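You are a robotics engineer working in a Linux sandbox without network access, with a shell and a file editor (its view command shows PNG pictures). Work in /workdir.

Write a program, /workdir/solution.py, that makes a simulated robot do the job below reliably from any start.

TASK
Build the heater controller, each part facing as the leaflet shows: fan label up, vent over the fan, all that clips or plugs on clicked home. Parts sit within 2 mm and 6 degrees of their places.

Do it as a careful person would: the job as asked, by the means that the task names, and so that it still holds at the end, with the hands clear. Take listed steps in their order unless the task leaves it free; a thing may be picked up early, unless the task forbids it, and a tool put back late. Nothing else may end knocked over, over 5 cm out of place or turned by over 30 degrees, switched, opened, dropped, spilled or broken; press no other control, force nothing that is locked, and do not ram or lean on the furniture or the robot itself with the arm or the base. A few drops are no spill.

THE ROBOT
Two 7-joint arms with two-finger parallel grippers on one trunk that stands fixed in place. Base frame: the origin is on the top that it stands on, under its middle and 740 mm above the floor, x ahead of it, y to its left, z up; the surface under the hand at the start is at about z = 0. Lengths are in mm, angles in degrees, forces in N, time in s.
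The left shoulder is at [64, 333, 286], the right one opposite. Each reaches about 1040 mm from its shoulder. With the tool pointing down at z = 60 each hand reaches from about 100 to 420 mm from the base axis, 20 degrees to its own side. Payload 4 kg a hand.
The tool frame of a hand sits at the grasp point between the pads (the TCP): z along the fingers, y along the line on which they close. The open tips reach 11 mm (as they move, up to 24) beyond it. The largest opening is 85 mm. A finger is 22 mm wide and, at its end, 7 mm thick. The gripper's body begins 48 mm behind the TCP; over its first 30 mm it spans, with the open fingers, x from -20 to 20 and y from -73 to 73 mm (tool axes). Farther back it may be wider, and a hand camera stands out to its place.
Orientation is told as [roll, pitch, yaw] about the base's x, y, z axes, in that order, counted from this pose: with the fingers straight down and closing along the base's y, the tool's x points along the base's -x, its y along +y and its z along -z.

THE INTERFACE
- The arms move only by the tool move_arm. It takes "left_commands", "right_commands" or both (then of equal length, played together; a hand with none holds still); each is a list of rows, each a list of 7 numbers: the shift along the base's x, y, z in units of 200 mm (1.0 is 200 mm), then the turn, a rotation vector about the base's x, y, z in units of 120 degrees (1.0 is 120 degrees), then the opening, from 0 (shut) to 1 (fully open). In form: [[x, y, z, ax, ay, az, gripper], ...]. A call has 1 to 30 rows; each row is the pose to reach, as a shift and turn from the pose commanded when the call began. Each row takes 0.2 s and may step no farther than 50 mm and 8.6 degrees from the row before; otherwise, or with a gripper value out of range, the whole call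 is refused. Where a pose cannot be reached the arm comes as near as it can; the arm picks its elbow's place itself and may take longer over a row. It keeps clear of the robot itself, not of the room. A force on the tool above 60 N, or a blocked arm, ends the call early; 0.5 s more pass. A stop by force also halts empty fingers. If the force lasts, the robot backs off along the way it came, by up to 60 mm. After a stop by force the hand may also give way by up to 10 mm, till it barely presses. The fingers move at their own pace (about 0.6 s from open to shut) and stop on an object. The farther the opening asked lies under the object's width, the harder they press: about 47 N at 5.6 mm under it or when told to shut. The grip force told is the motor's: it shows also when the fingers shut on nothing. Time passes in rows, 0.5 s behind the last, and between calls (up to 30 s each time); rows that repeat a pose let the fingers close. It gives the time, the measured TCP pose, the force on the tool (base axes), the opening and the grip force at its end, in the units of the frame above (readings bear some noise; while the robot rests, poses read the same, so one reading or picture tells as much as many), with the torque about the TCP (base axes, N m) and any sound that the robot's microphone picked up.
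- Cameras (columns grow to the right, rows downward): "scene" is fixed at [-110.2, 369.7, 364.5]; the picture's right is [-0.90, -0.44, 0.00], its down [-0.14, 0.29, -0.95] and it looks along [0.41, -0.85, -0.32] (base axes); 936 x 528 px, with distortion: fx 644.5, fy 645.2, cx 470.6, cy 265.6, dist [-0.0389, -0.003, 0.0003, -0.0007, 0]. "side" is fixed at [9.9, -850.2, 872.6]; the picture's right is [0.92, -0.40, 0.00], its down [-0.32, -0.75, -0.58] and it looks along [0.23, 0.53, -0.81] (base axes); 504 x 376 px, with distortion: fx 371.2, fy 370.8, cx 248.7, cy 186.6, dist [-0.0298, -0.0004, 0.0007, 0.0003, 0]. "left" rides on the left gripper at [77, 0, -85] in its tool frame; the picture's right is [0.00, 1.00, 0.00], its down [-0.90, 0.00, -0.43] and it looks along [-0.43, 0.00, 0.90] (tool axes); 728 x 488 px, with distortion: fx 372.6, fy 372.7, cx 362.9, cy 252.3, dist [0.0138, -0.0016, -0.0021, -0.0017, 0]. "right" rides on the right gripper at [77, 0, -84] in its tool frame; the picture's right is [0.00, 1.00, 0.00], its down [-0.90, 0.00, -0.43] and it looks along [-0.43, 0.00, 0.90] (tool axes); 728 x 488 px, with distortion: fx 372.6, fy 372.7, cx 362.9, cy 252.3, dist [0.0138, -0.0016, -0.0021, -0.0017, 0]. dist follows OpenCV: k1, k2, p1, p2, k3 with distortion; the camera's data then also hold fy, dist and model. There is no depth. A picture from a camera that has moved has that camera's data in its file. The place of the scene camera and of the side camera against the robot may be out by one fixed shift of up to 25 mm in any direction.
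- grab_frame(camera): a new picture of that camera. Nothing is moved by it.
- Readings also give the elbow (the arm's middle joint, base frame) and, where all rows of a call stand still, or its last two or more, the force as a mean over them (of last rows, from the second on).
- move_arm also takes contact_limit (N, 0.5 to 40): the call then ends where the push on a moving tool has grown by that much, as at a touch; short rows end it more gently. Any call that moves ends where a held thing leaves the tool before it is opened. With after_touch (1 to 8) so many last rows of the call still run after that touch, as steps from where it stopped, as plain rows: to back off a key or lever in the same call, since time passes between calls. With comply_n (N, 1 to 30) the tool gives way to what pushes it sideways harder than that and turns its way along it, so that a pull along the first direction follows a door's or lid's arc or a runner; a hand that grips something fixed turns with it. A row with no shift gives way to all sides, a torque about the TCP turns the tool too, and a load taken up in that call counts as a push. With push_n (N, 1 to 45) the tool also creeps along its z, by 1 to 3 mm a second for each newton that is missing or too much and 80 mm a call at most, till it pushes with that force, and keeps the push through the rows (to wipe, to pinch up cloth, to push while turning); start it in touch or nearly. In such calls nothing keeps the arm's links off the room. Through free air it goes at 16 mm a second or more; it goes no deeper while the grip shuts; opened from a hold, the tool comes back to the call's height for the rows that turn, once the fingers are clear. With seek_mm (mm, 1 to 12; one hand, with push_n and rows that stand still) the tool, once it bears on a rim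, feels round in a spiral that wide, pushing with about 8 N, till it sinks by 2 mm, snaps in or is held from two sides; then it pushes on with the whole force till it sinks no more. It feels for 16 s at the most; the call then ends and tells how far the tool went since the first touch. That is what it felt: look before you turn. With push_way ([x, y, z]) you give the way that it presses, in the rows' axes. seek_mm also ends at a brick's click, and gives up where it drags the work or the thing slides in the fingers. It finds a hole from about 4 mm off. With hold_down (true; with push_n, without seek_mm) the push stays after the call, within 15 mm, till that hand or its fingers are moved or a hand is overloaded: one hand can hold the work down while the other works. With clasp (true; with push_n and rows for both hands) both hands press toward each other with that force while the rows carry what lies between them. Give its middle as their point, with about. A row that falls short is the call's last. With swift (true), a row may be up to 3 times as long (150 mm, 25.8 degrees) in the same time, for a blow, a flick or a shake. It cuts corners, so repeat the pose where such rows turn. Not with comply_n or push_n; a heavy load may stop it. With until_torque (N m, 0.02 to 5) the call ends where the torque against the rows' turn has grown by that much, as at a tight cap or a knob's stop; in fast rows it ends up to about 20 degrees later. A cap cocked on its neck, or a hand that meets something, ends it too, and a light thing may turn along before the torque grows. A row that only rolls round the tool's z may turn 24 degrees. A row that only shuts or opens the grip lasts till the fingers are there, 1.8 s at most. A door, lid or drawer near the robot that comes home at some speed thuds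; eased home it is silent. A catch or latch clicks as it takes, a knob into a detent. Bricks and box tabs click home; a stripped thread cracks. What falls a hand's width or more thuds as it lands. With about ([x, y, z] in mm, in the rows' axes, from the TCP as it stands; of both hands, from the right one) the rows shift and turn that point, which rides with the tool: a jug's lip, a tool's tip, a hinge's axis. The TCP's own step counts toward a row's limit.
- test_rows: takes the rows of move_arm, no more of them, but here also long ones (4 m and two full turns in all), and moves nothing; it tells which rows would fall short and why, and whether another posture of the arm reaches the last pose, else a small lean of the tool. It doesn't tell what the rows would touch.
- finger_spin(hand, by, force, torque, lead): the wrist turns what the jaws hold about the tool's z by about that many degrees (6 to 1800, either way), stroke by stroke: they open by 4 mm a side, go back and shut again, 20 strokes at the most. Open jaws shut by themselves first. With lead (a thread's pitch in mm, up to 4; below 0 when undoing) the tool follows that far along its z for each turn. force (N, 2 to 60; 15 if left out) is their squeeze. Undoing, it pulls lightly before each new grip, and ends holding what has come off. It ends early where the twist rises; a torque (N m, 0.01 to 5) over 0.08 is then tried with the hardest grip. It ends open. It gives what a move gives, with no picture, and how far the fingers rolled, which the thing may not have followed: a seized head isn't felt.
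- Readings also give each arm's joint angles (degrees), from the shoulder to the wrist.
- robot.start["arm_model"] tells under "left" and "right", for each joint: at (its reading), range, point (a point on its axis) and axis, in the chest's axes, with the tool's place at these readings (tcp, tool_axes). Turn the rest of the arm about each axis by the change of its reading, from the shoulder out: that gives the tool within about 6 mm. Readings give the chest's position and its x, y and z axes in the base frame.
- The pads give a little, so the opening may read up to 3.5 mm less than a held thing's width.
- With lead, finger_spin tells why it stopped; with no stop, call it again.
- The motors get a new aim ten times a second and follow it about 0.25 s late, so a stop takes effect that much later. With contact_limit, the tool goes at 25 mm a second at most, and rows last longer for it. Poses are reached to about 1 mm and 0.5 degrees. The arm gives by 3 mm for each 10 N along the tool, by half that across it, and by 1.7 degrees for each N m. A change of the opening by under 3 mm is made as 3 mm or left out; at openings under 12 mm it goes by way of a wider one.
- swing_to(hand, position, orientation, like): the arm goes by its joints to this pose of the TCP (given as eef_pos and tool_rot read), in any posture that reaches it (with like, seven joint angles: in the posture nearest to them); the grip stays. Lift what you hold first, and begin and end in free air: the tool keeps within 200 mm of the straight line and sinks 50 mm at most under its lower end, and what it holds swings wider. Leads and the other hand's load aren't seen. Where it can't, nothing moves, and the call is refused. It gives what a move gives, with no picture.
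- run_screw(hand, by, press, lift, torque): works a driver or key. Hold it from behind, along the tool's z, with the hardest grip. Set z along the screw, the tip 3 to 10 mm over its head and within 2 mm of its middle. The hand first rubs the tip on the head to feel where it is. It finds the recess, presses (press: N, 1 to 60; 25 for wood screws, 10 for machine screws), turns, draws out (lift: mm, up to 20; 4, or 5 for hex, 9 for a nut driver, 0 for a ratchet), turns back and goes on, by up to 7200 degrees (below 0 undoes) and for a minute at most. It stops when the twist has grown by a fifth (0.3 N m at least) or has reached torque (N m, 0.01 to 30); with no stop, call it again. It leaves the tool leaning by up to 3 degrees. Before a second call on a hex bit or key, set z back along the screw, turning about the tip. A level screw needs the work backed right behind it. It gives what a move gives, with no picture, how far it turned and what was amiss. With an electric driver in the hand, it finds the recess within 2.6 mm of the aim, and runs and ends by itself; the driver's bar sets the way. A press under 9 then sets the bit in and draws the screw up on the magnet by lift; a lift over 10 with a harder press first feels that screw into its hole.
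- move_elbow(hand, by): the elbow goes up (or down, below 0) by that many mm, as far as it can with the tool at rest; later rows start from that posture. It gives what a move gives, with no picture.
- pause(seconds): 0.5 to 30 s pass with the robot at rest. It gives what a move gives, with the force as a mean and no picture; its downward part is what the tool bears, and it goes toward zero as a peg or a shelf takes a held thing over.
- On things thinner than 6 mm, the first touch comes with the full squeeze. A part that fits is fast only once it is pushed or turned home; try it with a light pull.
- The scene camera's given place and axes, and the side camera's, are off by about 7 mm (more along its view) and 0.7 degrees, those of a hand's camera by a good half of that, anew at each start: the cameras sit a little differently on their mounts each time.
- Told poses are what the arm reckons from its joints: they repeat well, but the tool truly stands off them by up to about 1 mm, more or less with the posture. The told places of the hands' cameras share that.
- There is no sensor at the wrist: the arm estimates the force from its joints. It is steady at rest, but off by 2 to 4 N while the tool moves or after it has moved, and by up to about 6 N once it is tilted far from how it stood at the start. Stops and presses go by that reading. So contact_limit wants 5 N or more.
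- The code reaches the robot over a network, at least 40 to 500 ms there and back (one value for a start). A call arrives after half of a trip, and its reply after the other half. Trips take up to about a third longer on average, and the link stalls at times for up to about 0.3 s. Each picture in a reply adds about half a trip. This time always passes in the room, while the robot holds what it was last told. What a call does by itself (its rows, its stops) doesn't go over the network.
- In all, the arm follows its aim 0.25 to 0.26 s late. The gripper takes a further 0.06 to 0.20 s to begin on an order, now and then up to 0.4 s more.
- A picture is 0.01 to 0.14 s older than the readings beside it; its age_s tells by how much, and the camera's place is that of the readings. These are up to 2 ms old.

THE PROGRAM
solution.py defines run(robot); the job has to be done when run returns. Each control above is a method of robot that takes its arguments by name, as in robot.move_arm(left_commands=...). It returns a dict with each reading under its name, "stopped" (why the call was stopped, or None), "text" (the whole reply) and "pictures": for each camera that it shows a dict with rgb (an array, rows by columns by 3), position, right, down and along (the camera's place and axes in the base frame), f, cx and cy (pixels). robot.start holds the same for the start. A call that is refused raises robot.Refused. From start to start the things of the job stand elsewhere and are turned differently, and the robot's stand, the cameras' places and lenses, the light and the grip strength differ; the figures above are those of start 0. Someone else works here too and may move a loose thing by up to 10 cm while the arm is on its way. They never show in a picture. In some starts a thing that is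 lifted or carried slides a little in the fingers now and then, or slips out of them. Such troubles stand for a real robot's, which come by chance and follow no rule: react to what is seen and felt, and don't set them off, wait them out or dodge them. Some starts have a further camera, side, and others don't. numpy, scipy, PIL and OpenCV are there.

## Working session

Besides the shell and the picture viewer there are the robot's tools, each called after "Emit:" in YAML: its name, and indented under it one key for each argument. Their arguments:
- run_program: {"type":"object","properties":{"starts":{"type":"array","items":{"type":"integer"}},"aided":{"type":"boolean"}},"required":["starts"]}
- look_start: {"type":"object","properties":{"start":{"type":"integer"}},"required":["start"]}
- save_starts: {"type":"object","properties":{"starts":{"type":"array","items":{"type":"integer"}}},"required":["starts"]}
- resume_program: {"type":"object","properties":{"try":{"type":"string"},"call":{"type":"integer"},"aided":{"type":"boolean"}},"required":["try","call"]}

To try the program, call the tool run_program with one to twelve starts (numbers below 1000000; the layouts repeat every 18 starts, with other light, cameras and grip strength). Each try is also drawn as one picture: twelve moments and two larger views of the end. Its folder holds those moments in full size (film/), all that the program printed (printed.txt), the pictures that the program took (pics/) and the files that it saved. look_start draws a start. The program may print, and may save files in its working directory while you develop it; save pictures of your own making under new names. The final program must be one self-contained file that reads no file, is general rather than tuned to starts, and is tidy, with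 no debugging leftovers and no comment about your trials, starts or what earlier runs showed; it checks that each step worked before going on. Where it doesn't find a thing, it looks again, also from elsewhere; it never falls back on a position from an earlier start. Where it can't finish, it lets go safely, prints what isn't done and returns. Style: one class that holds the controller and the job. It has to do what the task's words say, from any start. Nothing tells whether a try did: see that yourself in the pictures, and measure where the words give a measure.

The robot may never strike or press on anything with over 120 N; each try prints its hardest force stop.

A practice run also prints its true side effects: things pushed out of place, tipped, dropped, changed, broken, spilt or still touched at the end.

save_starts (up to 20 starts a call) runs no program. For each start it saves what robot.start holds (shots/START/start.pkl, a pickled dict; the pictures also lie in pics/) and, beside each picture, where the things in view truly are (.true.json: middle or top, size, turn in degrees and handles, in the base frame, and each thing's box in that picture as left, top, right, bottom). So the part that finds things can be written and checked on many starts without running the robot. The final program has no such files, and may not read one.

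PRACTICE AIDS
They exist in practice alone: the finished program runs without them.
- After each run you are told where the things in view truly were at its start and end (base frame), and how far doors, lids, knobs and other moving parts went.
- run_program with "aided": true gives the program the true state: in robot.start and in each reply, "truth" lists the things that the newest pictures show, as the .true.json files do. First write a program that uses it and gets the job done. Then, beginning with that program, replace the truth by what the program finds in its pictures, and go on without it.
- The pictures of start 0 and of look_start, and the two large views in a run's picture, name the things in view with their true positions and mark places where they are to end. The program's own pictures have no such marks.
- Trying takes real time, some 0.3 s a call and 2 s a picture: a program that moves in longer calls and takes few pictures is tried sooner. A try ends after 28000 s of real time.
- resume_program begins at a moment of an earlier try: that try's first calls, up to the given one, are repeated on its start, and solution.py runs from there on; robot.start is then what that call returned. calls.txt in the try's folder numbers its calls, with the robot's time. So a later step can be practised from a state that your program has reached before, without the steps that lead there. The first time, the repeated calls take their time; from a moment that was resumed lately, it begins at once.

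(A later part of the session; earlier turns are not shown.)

```bash
cd /workdir && ls . dev runs && wc -l dev/p_*.py dev/tail.py && cat dev/p_head.py dev/p_parts.py
```

```text
.:
dev
pics
runs
shots
solution.py
start0

dev:
ba.py
build.py
dry.py
e1.py
e2.py
e3.py
e4.py
e5.py
fit1.py
fit2.py
geo.py
hand.py
mont.py
off.py
p_find.py
p_hand.py
p_head.py
p_job.py
p_parts.py
p_vision.py
shapefit.py
tail.py
x1.py
x2.py
xlib.py

runs:
002_start0
003_start0
004_start0
005_start0
006_start0
006_start1
006_start10
006_start12
006_start14
006_start2
006_start3
006_start4
006_start6
006_start8
007_start0
007_start8
008_start0
009_start0
009_start2
009_start8
  248 dev/p_find.py
  265 dev/p_hand.py
   53 dev/p_head.py
  560 dev/p_job.py
   80 dev/p_parts.py
  281 dev/p_vision.py
   95 dev/tail.py
 1582 total
from functools import lru_cache
from types import SimpleNamespace

import cv2
import numpy as np
from scipy.spatial.transform import Rotation

# Materials: the colour of a face that looks up and of one that does not, with the bench balanced.
MATERIALS = {
    'bench': ((120, 150, 125), (120, 150, 125)),
    'unknown': ((0, 0, 0), (0, 0, 0)),
    'grey': ((160, 161, 160), (56, 57, 57)),
    'black': ((55, 55, 55), (24, 28, 24)),
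    'hole': ((35, 25, 20), (25, 20, 16)),
    'finger': ((130, 130, 120), (130, 130, 120)),
    'white': ((235, 232, 220), (86, 90, 76)),
    'metal': ((205, 202, 195), (92, 88, 78)),
    'orange': ((222, 124, 62), (80, 40, 14)),
    'yellow': ((231, 200, 62), (80, 70, 19)),
    'red': ((209, 67, 58), (68, 26, 20)),
    'blue': ((76, 120, 193), (31, 50, 72)),
    'purple': ((140, 105, 178), (38, 29, 54)),
    'lime': ((125, 222, 128), (38, 88, 43)),
    'laminate': ((60, 146, 79), (20, 55, 28)),
    'lcd': ((145, 154, 128), (145, 154, 128)),
    'copper': ((217, 143, 77), (217, 143, 77)),
}
MATERIAL = {name: k for k, name in enumerate(MATERIALS)}
UNKNOWN = MATERIAL['unknown']
COLOURS = np.array([top for top, _ in MATERIALS.values()], float)
FEATURES = np.array([[0.2, 0.7, 0.3], [0.2, -0.7, 0.3], [0.2, 0.0, -0.6]], np.float32)
PALETTE = np.array([c for top, side in MATERIALS.values() for c in (side, top)], float)
SHADES = PALETTE @ FEATURES
CUBE = np.array([[x, y, z] for x in (-1, 1) for y in (-1, 1) for z in (-1, 1)])
RING = np.array([[np.cos(a), np.sin(a), z] for a in np.arange(16) * np.pi / 8 for z in (-1, 1)])
LATTICE = np.stack(np.meshgrid(*[[-0.4, -0.13, 0.13, 0.4]] * 3), -1).reshape(-1, 3)
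MOUNT_SPREAD = np.array([8, 8, 8, 2, 2, 2])
ON_BENCH = np.eye(6)[[0, 1, 5]]


def box(material, width, depth, z0, z1, x=0.0, y=0.0):
    return [[x, y, (z0 + z1) / 2, width / 2, depth / 2, (z1 - z0) / 2, 0, MATERIAL[material]]]


def rod(material, diameter, z0, z1, x=0.0, y=0.0):
    return [[x, y, (z0 + z1) / 2, diameter / 2, diameter / 2, (z1 - z0) / 2, 1, MATERIAL[material]]]


def fence(material, width, depth, wall, z0, z1, x=0.0, y=0.0):
    return [solid for s in (1, -1) for solid in
            box(material, width, wall, z0, z1, x, y + s * (depth - wall) / 2)
            + box(material, wall, depth, z0, z1, x + s * (width - wall) / 2, y)]



def kind(solids, host, seats, turns, grips, tip, entry, floor=0.0, centre=(0, 0), snaps=True):
    """A part. Its seats are told in its host's frame; turns is how many turns about its z look alike.
    grips maps the directions in which the fingers may close to its width; they meet it at centre,
    their tips at height tip and above floor. entry is how far above a seat it first touches."""
    return SimpleNamespace(solids=np.array(solids, float), host=host, seats=seats, turns=turns, grips=grips,
                           point=np.array([*centre, tip], float), entry=entry, floor=floor, snaps=snaps)


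def all_round(width):
    return dict.fromkeys(range(0, 360, 15), width)


def two_ways(along_x, along_y):
    return {0: along_x, 90: along_y, 180: along_x, 270: along_y}


def one_way(along_y):
    return {90: along_y, 270: along_y}


ROUND = 360
PINS = [(x, y) for x in (-73, 17) for y in (21, -21)]
HOLES = [(x + 28, y) for x, y in PINS]
SHAFTS = [(-62, -30), (62, -30)]
# The parts in the leaflet's order. The base's x points to the fan, its y away from the front.
KINDS = {
    'base': kind(
        box('grey', 187, 119, 0, 5) + fence('grey', 180.3, 112.1, 3.2, 5, 12)
        + fence('grey', 47, 47, 3.2, 5, 11.3, 59, 26) + fence('grey', 26.9, 40.9, 3.2, 5, 11.3, 47, -30)
        + fence('grey', 20, 30.7, 3.2, 5, 11.3, 75, -30)
        + [solid for x, y in PINS for solid in rod('grey', 4.9, 5, 24, x, y)],
        None, [], 1, {}, tip=0, entry=0),
    'spacer': kind(
        rod('orange', 12, 0, 10) + rod('hole', 5.3, -0.05, 10.05),
        'base', [(x, y, 5) for x, y in PINS], ROUND, all_round(12), tip=3.5, entry=18.5, snaps=False),
    'board': kind(
        box('laminate', 104, 56, 0, 2)
        + fence('black', 17.2, 21.1, 2.4, 2, 8.7, -29) + fence('black', 17.2, 21.1, 2.4, 2, 8.7, -9)
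        + fence('black', 19.3, 33.1, 2.4, 2, 8.7, 12) + fence('lime', 14.2, 25.2, 2.4, 2, 8.7, 30.6)
        + [solid for x, y in HOLES for solid in rod('hole', 5.7, -0.05, 2.05, x, y)],
        'base', [(-28, 0, 15)], 1, one_way(33.1), tip=3.5, entry=8.5, floor=2, centre=(11, 0), snaps=False),
    'clip': kind(
        rod('yellow', 13, 0, 11.5) + rod('hole', 5, -0.05, 0),
        'base', [(x, y, 17) for x, y in PINS], ROUND, all_round(13), tip=4, entry=6.5),
    'relay': kind(
        box('black', 12, 16, 0, 7) + box('blue', 16, 19, 7, 22),
        'board', [(-29, 0, 2), (-9, 0, 2)], 2, two_ways(16, 19), tip=13, entry=7, floor=11.6),
    'radio': kind(
        box('black', 14, 28, 0, 7.5) + box('red', 18, 34, 7.5, 9.1) + box('metal', 16, 18, 9.1, 17, 0, -5)
        + box('copper', 14, 9, 9.1, 9.2, 0, 11),
        'board', [(12, 0, 2)], 1, one_way(18), tip=10.5, entry=7, floor=9.1, centre=(0, -5)),
    'plug': kind(
        box('black', 9, 20, 0, 7) + box('lime', 12, 22, 7, 20),
        'board', [(30.6, 0, 2)], 2, two_ways(12, 22), tip=13, entry=7, floor=11.6),
    'fan': kind(
        box('black', 40, 40, 0, 20) + rod('white', 15.6, 20, 20.1),
        'base', [(59, 26, 5)], 4, two_ways(40, 40), tip=9.5, entry=7, floor=7),
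    'sensor': kind(
        box('white', 13, 24, 0, 24),
        'base', [(75, -30, 5)], 2, two_ways(13, 24), tip=11, entry=7, floor=7),
    'power': kind(
        box('purple', 20, 34, 0, 21) + box('white', 13, 28, 21, 21.1),
        'base', [(47, -30, 5)], 2, two_ways(20, 34), tip=10, entry=7, floor=7),
    'hood': kind(
        box('black', 187, 119, 0, 42) + fence('black', 56.4, 34.5, 3, 42, 50)
        + fence('white', 46.3, 42.3, 1.7, 42, 42.1, 61, 26)
        + [solid for x, y in SHAFTS for solid in rod('metal', 10, 42, 44, x, y) + rod('metal', 5.7, 44, 52, x, y)],
        'base', [(0, 0, 5)], 1, two_ways(56.4, 34.5), tip=43.5, entry=7, floor=42),
    'display': kind(
        box('white', 50, 28, 0, 19) + box('lcd', 44, 22, 19, 19.1) + box('black', 44, 8, 19, 19.12, 0, -7),
        'hood', [(0, 0, 42)], 1, two_ways(50, 28), tip=10.5, entry=8, floor=8),
    'knob': kind(
        rod('red', 20, 0, 14) + rod('hole', 6, -0.05, 0),
        'hood', [(x, y, 44) for x, y in SHAFTS], ROUND, all_round(20), tip=4, entry=8),
}
# The board is handed over on a block, and the relays and the plug on their sides.
BOARD_REST = np.array(box('unknown', 100, 52, -13, 0))
LYING = ('relay', 'plug')
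```

```bash
cd /workdir && cat dev/p_job.py
```

```text
# ---------------------------------------------------------------- the job

HANDS = ('left', 'right')
SEAT_TILTS = (0, 6, -6, 12, -12, 18, -18, 25, -25, 32, -32)
PICK_TILTS = SEAT_TILTS + (39, -39, 45, -45, 51, 57)
CRAMPED = (np.inf, 3.0, 1.2, 0.3, 0.0)
LOOK_HEIGHT = 45.0
WITH_HEIGHT = np.eye(6)[[0, 1, 2, 5]]
# Where to aim, along and across the fingers, when a part does not go in at once.
PROBES = [(0, 0), (0.9, 0), (-0.9, 0), (0, 0.9), (0, -0.9), (1.8, 0), (-1.8, 0)]
# Forces: a part rests in its seat; it is stuck on the rim; the fingers still hold it; the firmest press.
SEATED, STUCK, HELD, FIRM = 9.0, 14.0, 26.0, 49.0


class Builder:
    """Builds the heater controller. A step that goes wrong raises RuntimeError."""

    def __init__(self, robot):
        self.robot, self.state = robot, robot.start
        self.grip = dict.fromkeys(HANDS, 85.0)
        self.mount = {hand: inverse(self.tool(hand)) @ told_camera(robot.start['pictures'][hand]) for hand in HANDS}
        self.white = dict.fromkeys(HANDS)
        self.parked = set()
        self.things, self.fixtures = [], [(POSTS, np.eye(4))]
        self.last_seen = {}
        self.ground = self.on_bench = self.held = None

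    # ---- moving

    def tool(self, hand):
        R = Rotation.from_euler('xyz', self.state[hand + '_tool_rot'], degrees=True).as_matrix()
        return pose(R, self.state[hand + '_eef_pos']) @ DOWN

    def force(self, hand):
        return np.array(self.state[hand + '_force'], float)

    def rows(self, hand, poses):
        start, rows, last = self.tool(hand), [], np.zeros(3)
        for P in poses:
            vector = rotation_vector(P @ inverse(start))
            other_way = vector * (1 - 360 / max(np.linalg.norm(vector), 1e-9))
            last = min((vector, other_way), key=lambda v, last=last: np.linalg.norm(v - last))
            rows.append([*((P[:3, 3] - start[:3, 3]) / 200).tolist(), *(last / 120).tolist(), self.grip[hand] / 85])
        return {hand + '_commands': rows}

    def play(self, hand, poses, **options):
        """Move through poses; tells whether nothing stopped the arm."""
        self.parked.discard(hand)
        for first in range(0, len(poses), 20):
            self.state = self.robot.move_arm(**self.rows(hand, poses[first:first + 20]), **options)
            if self.state['stopped']:
                return False
        return True

    def follow(self, hand, poses, **options):
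        """Move through poses that have to be reached."""
        for _ in range(2):
            if not self.play(hand, poses, **options):
                raise RuntimeError(f'the {hand} arm was stopped: {self.state["stopped"]}')
            distance, angle = apart(self.tool(hand), poses[-1])
            if distance < 3 and angle < 2:
                return
            if distance > 20 or angle > 7:
                break
            poses = poses[-1:] * 2
        raise RuntimeError(f'the {hand} arm fell short')

    def glide(self, hand, goal, exact=False, **options):
        """Move straight to a pose; if exact, take out what error is left."""
        self.follow(hand, line(self.tool(hand), goal) + [goal] * 2 * exact, **options)
        for _ in range(3 * exact):
            if np.linalg.norm((self.tool(hand) - goal)[:2, 3]) > 0.35 or apart(self.tool(hand), goal)[1] > 0.3:
                self.follow(hand, [goal] * 3)

    def set_grip(self, hand, opening):
        self.grip[hand] = float(np.clip(opening, 0, 85))
        self.play(hand, [self.tool(hand)] * 3)

    def can_follow(self, hand, poses):
        picks = np.unique(np.linspace(0, len(poses) - 1, 30).round().astype(int))
        try:
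            reply = self.robot.test_rows(**self.rows(hand, [poses[k] for k in picks]))
        except self.robot.Refused:
            return False
        return hand + ' hand would fall short' not in reply

    def scene(self, *without):
        """The known things that stand somewhere, as models with their poses."""
        return [(t.kind.solids, t.T) for t in self.things if not any(t is other for other in without)]

    def maps(self, *without):
        return terrain(self.ground, self.scene(*without) + self.fixtures)

    def way_to(self, hand, goal, opening=0.0):
        points = hand_points(round(max(self.state[hand + '_finger_gap'], opening)))
        if self.held and self.held.hand == hand:
            points = np.r_[points, apply(self.held.T, part_points(self.held.name))]
        return route(hand, self.tool(hand), goal, points, self.maps())

    def travel(self, hand, goal, opening=None):
        """Go to a pose over whatever stands in the way."""
        poses = self.way_to(hand, goal, opening or 0)
        if poses is None:
            raise RuntimeError(f'no free way for the {hand} hand')
        if opening is not None:
            self.grip[hand] = opening
        self.follow(hand, poses)

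    def park(self, hand):
        """Take an arm as far out of the other's way as the room allows."""
        roll = np.clip(wrist_of(hand, self.tool(hand))[1], -90, 90)
        for azimuth in () if hand in self.parked else (90, 65, 40, 15, -10, -25, -40, -55):
            azimuth *= 1 if hand == 'left' else -1
            poses = self.way_to(hand, stance(round_shoulder(hand, 300, azimuth, 320), azimuth + 180 + roll))
            if poses and self.can_follow(hand, poses):
                self.follow(hand, poses)
                break
        self.parked.add(hand)

    def push(self, hand, goal, entry, force):
        """Feel the way down to a pose, press till a snap or a force, and take the load off again.
        Gives the height that is left and whether it snapped."""
        start, rest = self.tool(hand)[:3, 3], self.force(hand)
        asked, load, height, snapped = np.zeros(3), np.zeros(3), start[2] - goal[2, 3], False
        while not snapped and height > -4 and load[2] < (STUCK if height > max(entry - 2.5, 3) else force):
            free = load[2] < 3 and 2 < height < entry - 2.5
            step = np.append(0.1 * load[:2] * (np.hypot(*load[:2]) > 3), -min(height + 1, 8) if free else -2.2)
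            if not self.play(hand, [shift(*step) @ self.tool(hand)]):
                raise RuntimeError(f'the {hand} arm was stopped: {self.state["stopped"]}')
            asked += step
            load, height = self.force(hand) - rest, self.tool(hand)[2, 3] - goal[2, 3]
            snapped = any(sound in str(self.state.get('heard')) for sound in ('snap', 'click'))
            self.trace('step', height, load, self.state.get('heard'))
            if asked[2] < -entry - 70:
                break
        lag = asked - (self.tool(hand)[:3, 3] - start)
        self.play(hand, line(self.tool(hand), shift(*-lag) @ self.tool(hand), 6))
        self.trace('pushed', hand, goal, rest)
        return height, snapped

    # ---- seeing

    def look(self, hand):
        self.state = self.robot.pause(seconds=0.5)
        picture = self.robot.grab_frame(camera=hand)['pictures'][hand]
        view = make_view(picture, self.tool(hand) @ self.mount[hand], self.white[hand])
        view.hand, view.tool, view.gap = hand, self.tool(hand), self.state[hand + '_finger_gap']
        view.blind = self.fixtures + [(finger_solids(view.gap), view.tool)]
        if self.held:
            view.blind.append((self.held.kind.solids, self.tool(self.held.hand) @ self.held.T))
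        self.white[hand] = view.white
        return view

    def survey(self):
        """Look all round with both hands, find the parts, and learn the cameras and the ground."""
        views = []
        for hand in HANDS:
            start = self.tool(hand)
            out = start[:3, 3] - SHOULDERS[hand]
            self.glide(hand, pose(start[:3, :3], round_shoulder(hand, min(np.hypot(*out[:2]), 430), heading(out), 370)))
        for hand in HANDS:
            start = self.tool(hand)
            side = np.copysign(1, self.state[hand + '_joint angles'][6] * (1 if hand == 'right' else -1))
            for roll in (135, 45, -45, -135):
                self.glide(hand, stance(start[:3, 3], heading(wrist_of(hand, start)[0]) + 180 + side * roll))
                views.append(self.look(hand))
        found = sight_things(views, KINDS)
        self.things = [t for name, kind in KINDS.items()
                       for t in [t for t in found if t.name == name][:len(kind.seats) or 1]]
        for hand in HANDS:
            self.mount[hand] = adjust(self.things, [v for v in views if v.hand == hand], self.mount[hand])
        self.ground, self.on_bench = foreign_heights(views, self.scene())
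        for base in self.loose('base'):
            base.seated = True

    def loose(self, name):
        return [t for t in self.things if t.name == name and not t.seated]

    def seated(self, name=None):
        return [t for t in self.things if t.seated and name in (None, t.name)]

    def forget(self, thing):
        self.things = [t for t in self.things if t is not thing]
        self.last_seen[thing.name] = thing.T[:3, 3]

    def assembly(self):
        """What is built so far, as one model in the frame of the controller's base."""
        frame = inverse(self.seated('base')[0].T)
        return np.concatenate([t.kind.solids + np.r_[(frame @ t.T)[:3, 3], np.zeros(5)] for t in self.seated()])

    def move_assembly(self, T):
        motion = T @ inverse(self.seated('base')[0].T)
        for thing in self.seated():
            thing.T = motion @ thing.T

    def refit(self, thing, view):
        """Measure a loose part near where it is expected; tells whether it is there."""
        free = ON_BENCH[:2] if thing.kind.turns == ROUND and abs(thing.T[2, 2]) > 0.9 else ON_BENCH
        score, T = locate(view, thing.kind.solids, thing.T, self.scene(thing), free)
        self.trace('refit', thing.name, view, thing.kind.solids, thing.T, T, self.scene(thing), score)
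        if score > 0.4:
            thing.T = T
        return score > 0.4

    def refit_assembly(self, view, host='base'):
        """Measure what is built, and then the host of the next part; tells whether it is there."""
        solids, base, others = self.assembly(), self.seated('base')[0], self.scene(*self.seated())
        score, T = locate(view, solids, base.T, others)
        raised, _ = refine(view, solids, T, others, (2.5, 2), WITH_HEIGHT)
        self.trace('refit', 'assembly', view, solids, base.T, raised, others, score)
        if score < 0.4:
            return False
        self.move_assembly(raised if abs(raised[2, 3]) < 2 else T)
        for thing in self.seated(host) if host != 'base' else ():
            T, quality = refine(view, thing.kind.solids, thing.T, self.scene(thing), (2.5, 2))
            self.trace('refit', host, view, thing.kind.solids, thing.T, T, self.scene(thing), quality)
            if quality > 0.4 and apart(T, thing.T)[0] < 1.2:
                thing.T = T
        return True

    def is_foreign(self, point):
        i, j = cells(point)
        return self.ground[i, j] > 0 or not self.on_bench[i // 4, j // 4]

    def notice(self, view):
        """Take note of parts that lie where none was known; tells whether there are any."""
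        names = [name for name, kind in KINDS.items() if len(self.seated(name)) < len(kind.seats)]
        found = [t for t in sight_things([view], names, self.scene(), True, self.is_foreign) if t.score > 0.5]
        self.things += found
        self.trace('noticed', found, view)
        return bool(found)

    def look_at(self, point, height, used):
        """A picture of a place from above, with the hand turned unlike the used yaws; or None."""
        choices = []
        for hand in [self.held.hand] if self.held else HANDS:
            for yaw in range(0, 360, 20):
                for back in (0, 70, 140) if all(abs(wrap(yaw - other)) > 70 for other in used) else ():
                    P = stance((*point[:2], height), yaw) @ shift(back)
                    cost = (strain(hand, P) + back / 60 + 2 * (hand in self.parked)
                            + abs(wrist_of(hand, P)[1] - wrist_of(hand, self.tool(hand))[1]) / 200)
                    choices.append((cost, hand, yaw, P))
        maps = self.maps()
        choices = [c for c in choices if np.isfinite(c[0]) and room(maps, apply(c[3], hand_points(60)), 12) > 2]
        for _, hand, yaw, P in sorted(choices, key=lambda c: c[0])[:8]:
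            self.park(HANDS[hand == 'left'])
            poses = self.way_to(hand, P, 0 if self.held else 60)
            if poses and self.can_follow(hand, poses):
                if not self.held:
                    self.grip[hand] = 60.0
                self.follow(hand, poses)
                used.append(yaw)
                return self.look(hand)
        return None

    def views_round(self, point, height):
        """Pictures of a place from several sides, and then of the bench ever farther from it."""
        spots = grid_points(4)[self.on_bench & (self.ground[2::4, 2::4] == 0)]
        spots = spots[np.min([np.linalg.norm((spots - s)[:, :2], axis=1) for s in SHOULDERS.values()], axis=0) < 750]
        spots = spots[np.linalg.norm(spots - point, axis=1).argsort()]
        for count in (3,) + (2,) * 14:
            used = []
            for _ in range(count):
                view = self.look_at(point, height, used)
                if view:
                    yield view
            spots = spots[np.linalg.norm((spots - point)[:, :2], axis=1) > 0.9 * height]
            if not len(spots):
                break
            point, height = spots[0], max(height, 240)

    def search(self, name):
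        """Look for a loose part, first where it was last."""
        kind = KINDS[name]
        start = self.last_seen.get(name, np.mean([t.T[:3, 3] for t in self.things], axis=0))
        for view in self.views_round(start, 150 + np.ptp(bounds(kind.solids), axis=0).max() / 2):
            self.notice(view)
            if not self.loose(name):
                found = sight_by_colour(view, name, self.scene())[:1]
                self.trace('noticed', found, view)
                self.things += [t for t in found if t.score > (0.72 if self.is_foreign(t.T[:3, 3]) else 0.45)]
            if self.loose(name):
                for thing in self.loose(name):
                    self.ground = cleared(self.ground, thing.kind.solids, thing.T)
                return
        raise RuntimeError(f'no {name} is to be seen')

    def search_assembly(self):
        model, base = SimpleNamespace(solids=self.assembly()), self.seated('base')[0]
        others = self.scene(*self.seated())
        for view in self.views_round(base.T[:3, 3], 280):
            if self.refit_assembly(view):
                return
            for middle, area in blobs(view, ~view.bench & ~hidden(view, view.blind + others)):
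                score, T = recognise(view, model, middle, area, rests('base'), (), others)
                if score > 0.45:
                    self.move_assembly(T)
                    return
        raise RuntimeError('the base is not to be seen')

    def trace(self, *_):
        pass

    # ---- planning

    def options(self, kind, T, tilts, maps, caution=1.0):
        """The ways in which a hand can be on a part at T, cheapest first."""
        found = []
        for grasp in grasps(kind, T, tilts):
            strains = [strain(hand, grasp.P) for hand in HANDS]
            if np.isfinite(min(strains)):
                cost = (caution * CRAMPED[room(maps, apply(grasp.P, grasp_points(grasp.width)))]
                        + abs(grasp.tilt) / 40 + abs(grasp.offset) / 10)
                found += [SimpleNamespace(hand=hand, cost=cost + s, **vars(grasp))
                          for hand, s in zip(HANDS, strains) if np.isfinite(cost + s)]
        return sorted(found, key=lambda o: o.cost)

    def seat_pose(self, thing, seat):
        return self.seated(thing.kind.host)[0].T @ shift(*seat)

    def plans(self, thing, seat):
        """Ways to take a part to its seat, or to a free spot from where it can go there."""
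        kind, maps = thing.kind, self.maps(thing)
        ends = self.options(kind, self.seat_pose(thing, seat), SEAT_TILTS, maps, 0.35)
        if not ends:
            return []
        plans = []
        for take in self.options(kind, thing.T, PICK_TILTS, maps):
            cost = take.cost + 0.5 * (take.hand in self.parked)
            if thing.T[2, 2] > 0.9:
                for end in ends:
                    spin = end.direction - take.direction
                    if ((end.hand, end.tilt, end.offset) == (take.hand, take.tilt, take.offset)
                            and spin * kind.turns % 360 == 0):
                        turning = abs(wrist_of(end.hand, end.P)[1] - wrist_of(take.hand, take.P)[1]) / 400
                        plans.append(SimpleNamespace(
                            thing=thing, take=take, goal=end.P, spin=spin,
                            cost=cost + end.cost + abs(take.tilt) / 8 + turning + 0.8 * (thing.name in LYING and spin != 0)))
            for roll, upright in rolls(take, thing.T):
                plans.append(SimpleNamespace(
                    thing=thing, take=take, goal=None, roll=roll, then=ends[0],
                    cost=cost + ends[0].cost + 5 * (2 - upright) + abs(take.tilt + roll - 6) / 40))
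        return plans

    def free_spot(self, held, tilt, start, maps, then=None):
        """The tool pose that sets a part down where there is room to take it again."""
        solids, hand = held.kind.solids, held.hand
        points, heights = grid_points(4), maps[0][2::4, 2::4]
        size = np.linalg.norm(np.ptp(bounds(solids), axis=0)) / 2
        clear, wide = (4 * CELL * cv2.distanceTransform((self.on_bench & (heights < limit)).astype(np.uint8),
                                                        cv2.DIST_L2, 5) - size for limit in (1, 70))
        merit = np.minimum(clear, 55) / 8 + np.minimum(wide, 150) / 40
        for user, P in [(hand, start)] + ([(then.hand, then.P)] if then else []):
            reach = np.linalg.norm((points - SHOULDERS[user])[..., :2], axis=2)
            merit -= np.linalg.norm(points - P[:3, 3], axis=2) / 300 + np.maximum(np.abs(reach - 470) - 140, 0) / 8
        merit[clear < 12 - 0.3 * size] = -np.inf
        best = (np.inf, None)
        for _ in range(10):
            spot = np.unravel_index(merit.argmax(), merit.shape)
            for yaw in range(0, 360, 20):
                P = stance((0, 0, 0), yaw, tilt)
                P = shift(*(points[spot] - middle_of(solids, P @ held.T))[:2]) @ touching_down(P, held)
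                cost = (strain(hand, P) + CRAMPED[room(maps, apply(P, grasp_points(held.width)))] - merit[spot]
                        + abs(wrist_of(hand, P)[1] - wrist_of(hand, start)[1]) / 200)
                if cost < best[0] and room(maps, apply(shift(z=2) @ P @ held.T, part_points(held.name))) < 4:
                    cost = np.inf
                if cost < best[0] and (P @ held.T)[2, 2] < 0.9:
                    cost += min((o.cost for o in self.options(held.kind, P @ held.T, (-39, 51), maps)
                                 if any(roll for roll, _ in rolls(o, P @ held.T))), default=np.inf)
                best = min(best, (cost, P), key=lambda b: b[0])
            merit[np.linalg.norm(points - points[spot], axis=2) < 40] = -np.inf
        return best[1]

    def choose(self, things, seat):
        """The cheapest plan for any of these parts that an arm can really carry out."""
        failed = []
        for plan in sorted((p for t in things for p in self.plans(t, seat)), key=lambda p: p.cost):
            thing, take, hand = plan.thing, plan.take, plan.take.hand
            plan.direct = plan.goal is not None
            ends = [take.P] + [plan.goal] * plan.direct
            if len(failed) > 30 or any(
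                    (hand, len(ends)) == (other, len(tried)) and all(np.less(apart(A, B), 25).all() for A, B in zip(ends, tried))
                    for other, tried in failed):
                continue
            failed.append((hand, ends))
            maps = self.maps(thing)
            plan.held = SimpleNamespace(name=thing.name, kind=thing.kind, hand=hand, width=take.width,
                                        T=inverse(take.P) @ thing.T)
            if not plan.direct:
                plan.goal = self.free_spot(plan.held, take.tilt + plan.roll, take.P, maps, plan.then)
            if plan.goal is None:
                continue
            load = np.r_[hand_points(round(take.width)), apply(plan.held.T, part_points(thing.name))]
            way = self.way_to(hand, shift(z=LOOK_HEIGHT) @ take.P, take.width + SPARE)
            carry = way and route(hand, shift(z=20) @ take.P, shift(z=thing.kind.entry + 14) @ plan.goal, load, maps)
            if carry:
                self.park(HANDS[hand == 'left'])
                if self.can_follow(hand, way + [take.P] * 4 + carry + [plan.goal] * 4):
                    return plan
        raise RuntimeError('no way to take it there')

    # ---- handling

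    def pick(self, plan):
        """Look at the part from close by, and take it if all is as the plan has it."""
        thing, take, held, hand = plan.thing, plan.take, plan.held, plan.take.hand
        self.travel(hand, shift(z=LOOK_HEIGHT) @ take.P, take.width + SPARE)
        view = self.look(hand)
        there = self.refit(thing, view)
        if not there:
            self.forget(thing)
        P = thing.T @ inverse(held.T)
        if self.notice(view) or not there or np.greater(apart(P, take.P), 7).any():
            return False
        self.glide(hand, shift(z=25) @ P)
        self.glide(hand, P, exact=True, contact_limit=15)
        off = inverse(self.tool(hand)) @ P
        held.T = twist(np.r_[off[:3, 3], rotation_vector(off)] * [1, 0, 1, 0, 1, 0]) @ held.T
        self.set_grip(hand, 0)
        if thing.name == 'board' and thing.T[2, 3] > 6 and len(self.fixtures) == 1:
            self.fixtures.append((BOARD_REST, thing.T))
        self.forget(thing)
        self.held = held
        if not self.is_gripped():
            raise RuntimeError('the fingers did not close on it')
        self.glide(hand, shift(z=20) @ P)
        return True

    def is_gripped(self):
        return -4.5 < self.state[self.held.hand + '_finger_gap'] - self.held.width < 1.5

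    def check_hold(self, view):
        """See that the part is still as the fingers took it."""
        if not self.is_gripped():
            raise RuntimeError('it is no longer in the fingers')
        self.trace('held', view)

    def let_go(self, T, seated=False):
        """Open the fingers from a part that stands at T, and rise."""
        held, self.held = self.held, None
        thing = SimpleNamespace(name=held.name, kind=held.kind, T=T, seated=seated)
        self.things.append(thing)
        self.set_grip(held.hand, held.width + SPARE - 2)
        self.glide(held.hand, shift(z=LOOK_HEIGHT) @ self.tool(held.hand))
        return thing

    def set_down(self, goal):
        held, solids = self.held, self.held.kind.solids
        self.travel(held.hand, shift(z=30) @ goal)
        view = self.look(held.hand)
        self.check_hold(view)
        if self.notice(view):
            raise RuntimeError('something lies near the free spot')
        self.glide(held.hand, shift(z=4) @ touching_down(goal, held))
        self.glide(held.hand, shift(z=-0.3) @ touching_down(goal, held))
        T = self.tool(held.hand) @ held.T
        self.let_go(resting(solids, squared(T), *middle_of(solids, T)[:2]))

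    def insert(self, plan, seat):
        held, hand, kind = self.held, self.held.hand, self.held.kind
        self.travel(hand, shift(z=kind.entry + 14) @ plan.goal)
        for along, across in PROBES:
            view = self.look(hand)
            self.check_hold(view)
            if not self.refit_assembly(view, kind.host):
                self.search_assembly()
                raise RuntimeError('the base was not where it had been')
            goal = self.seat_pose(held, seat) @ turn('z', plan.spin) @ inverse(held.T)
            goal = shift(*(turn('z', yaw_of(goal))[:2, :2] @ (along, across))) @ goal
            self.glide(hand, shift(z=kind.entry + 8) @ goal)
            self.glide(hand, shift(z=kind.entry + 2.5) @ goal, exact=True)
            self.trace('aim', hand, goal)
            height, snapped = self.push(hand, goal, kind.entry, HELD if kind.snaps else SEATED)
            if snapped or height < max(kind.entry - 2.5, 3):
                return self.let_go(self.seat_pose(held, seat), True), snapped
            self.glide(hand, shift(z=kind.entry + 14) @ goal)
        raise RuntimeError('it does not go in')

    def press_home(self, thing, hand):
        """Press on a part with the shut fingers; tells whether it snapped."""
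        above = apply(thing.T, (0, 0, 100))
        top = above - (0, 0, cast(thing.kind.solids, thing.T, above, np.array([[0, 0, -1.0]]))[0][0])
        tilt = tilt_of(self.tool(hand))
        goal = stance(top, yaw_of(self.tool(hand)), tilt) @ shift(np.clip(2 * tilt, -8, 8), 0, -tip_reach(0))
        self.set_grip(hand, 0)
        self.glide(hand, shift(z=12) @ goal)
        self.glide(hand, shift(z=3) @ goal, exact=True)
        _, snapped = self.push(hand, goal, 8, FIRM)
        self.glide(hand, shift(z=35) @ goal)
        return snapped

    def sits_right(self, thing, view):
        """Whether a picture shows a part in its seat."""
        if not self.refit_assembly(view):
            return False
        T, quality = refine(view, thing.kind.solids, thing.T, self.scene(thing), (6, 3, 2),
                            ON_BENCH[:2] if thing.kind.turns == ROUND else ON_BENCH, True)
        score = agreement(view, thing.kind.solids, T, self.scene(thing))
        self.trace('seated', thing, view, T, quality, score)
        return True

    def recover(self):
        """After trouble: rise, and put down what is still held or note where it was lost."""
        held = self.held
        if held and not self.is_gripped():
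            self.held, self.last_seen[held.name] = None, self.tool(held.hand)[:3, 3]
            self.set_grip(held.hand, max(self.state[held.hand + '_finger_gap'] + 4, held.width + 4))
        for hand in HANDS:
            if self.tool(hand)[2, 3] < 130:
                self.play(hand, line(self.tool(hand), shift(z=45) @ self.tool(hand)))
        if self.held:
            start = self.tool(held.hand)
            upright = squared(start @ held.T) @ inverse(held.T)
            goal = self.free_spot(held, tilt_of(upright), start, self.maps())
            if goal is None:
                raise RuntimeError('there is no free spot for it')
            self.set_down(goal)

    def try_to_fit(self, name, seat):
        """One step toward filling a seat; tells whether it is filled."""
        if not self.loose(name):
            self.search(name)
        plan = self.choose(self.loose(name), seat)
        self.trace('plan', plan)
        if not self.pick(plan):
            return False
        if not plan.direct:
            self.set_down(plan.goal)
            return False
        thing, snapped = self.insert(plan, seat)
        self.sits_right(thing, self.look(plan.take.hand))
        if thing.kind.snaps and not snapped:
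            self.press_home(thing, plan.take.hand)
        return True

    def fit(self, name, seat):
        trouble = None
        for _ in range(14):
            try:
                if trouble:
                    self.recover()
                    trouble = None
                if self.try_to_fit(name, seat):
                    return
            except RuntimeError as error:
                trouble = error
                self.trace('TROUBLE', error)
        raise RuntimeError(f'the {name}: {trouble or "it keeps getting away"}')

    def build(self):
        self.survey()
        for name, kind in KINDS.items():
            for seat in kind.seats:
                self.fit(name, seat)


def run(robot):
    Builder(robot).build()
```

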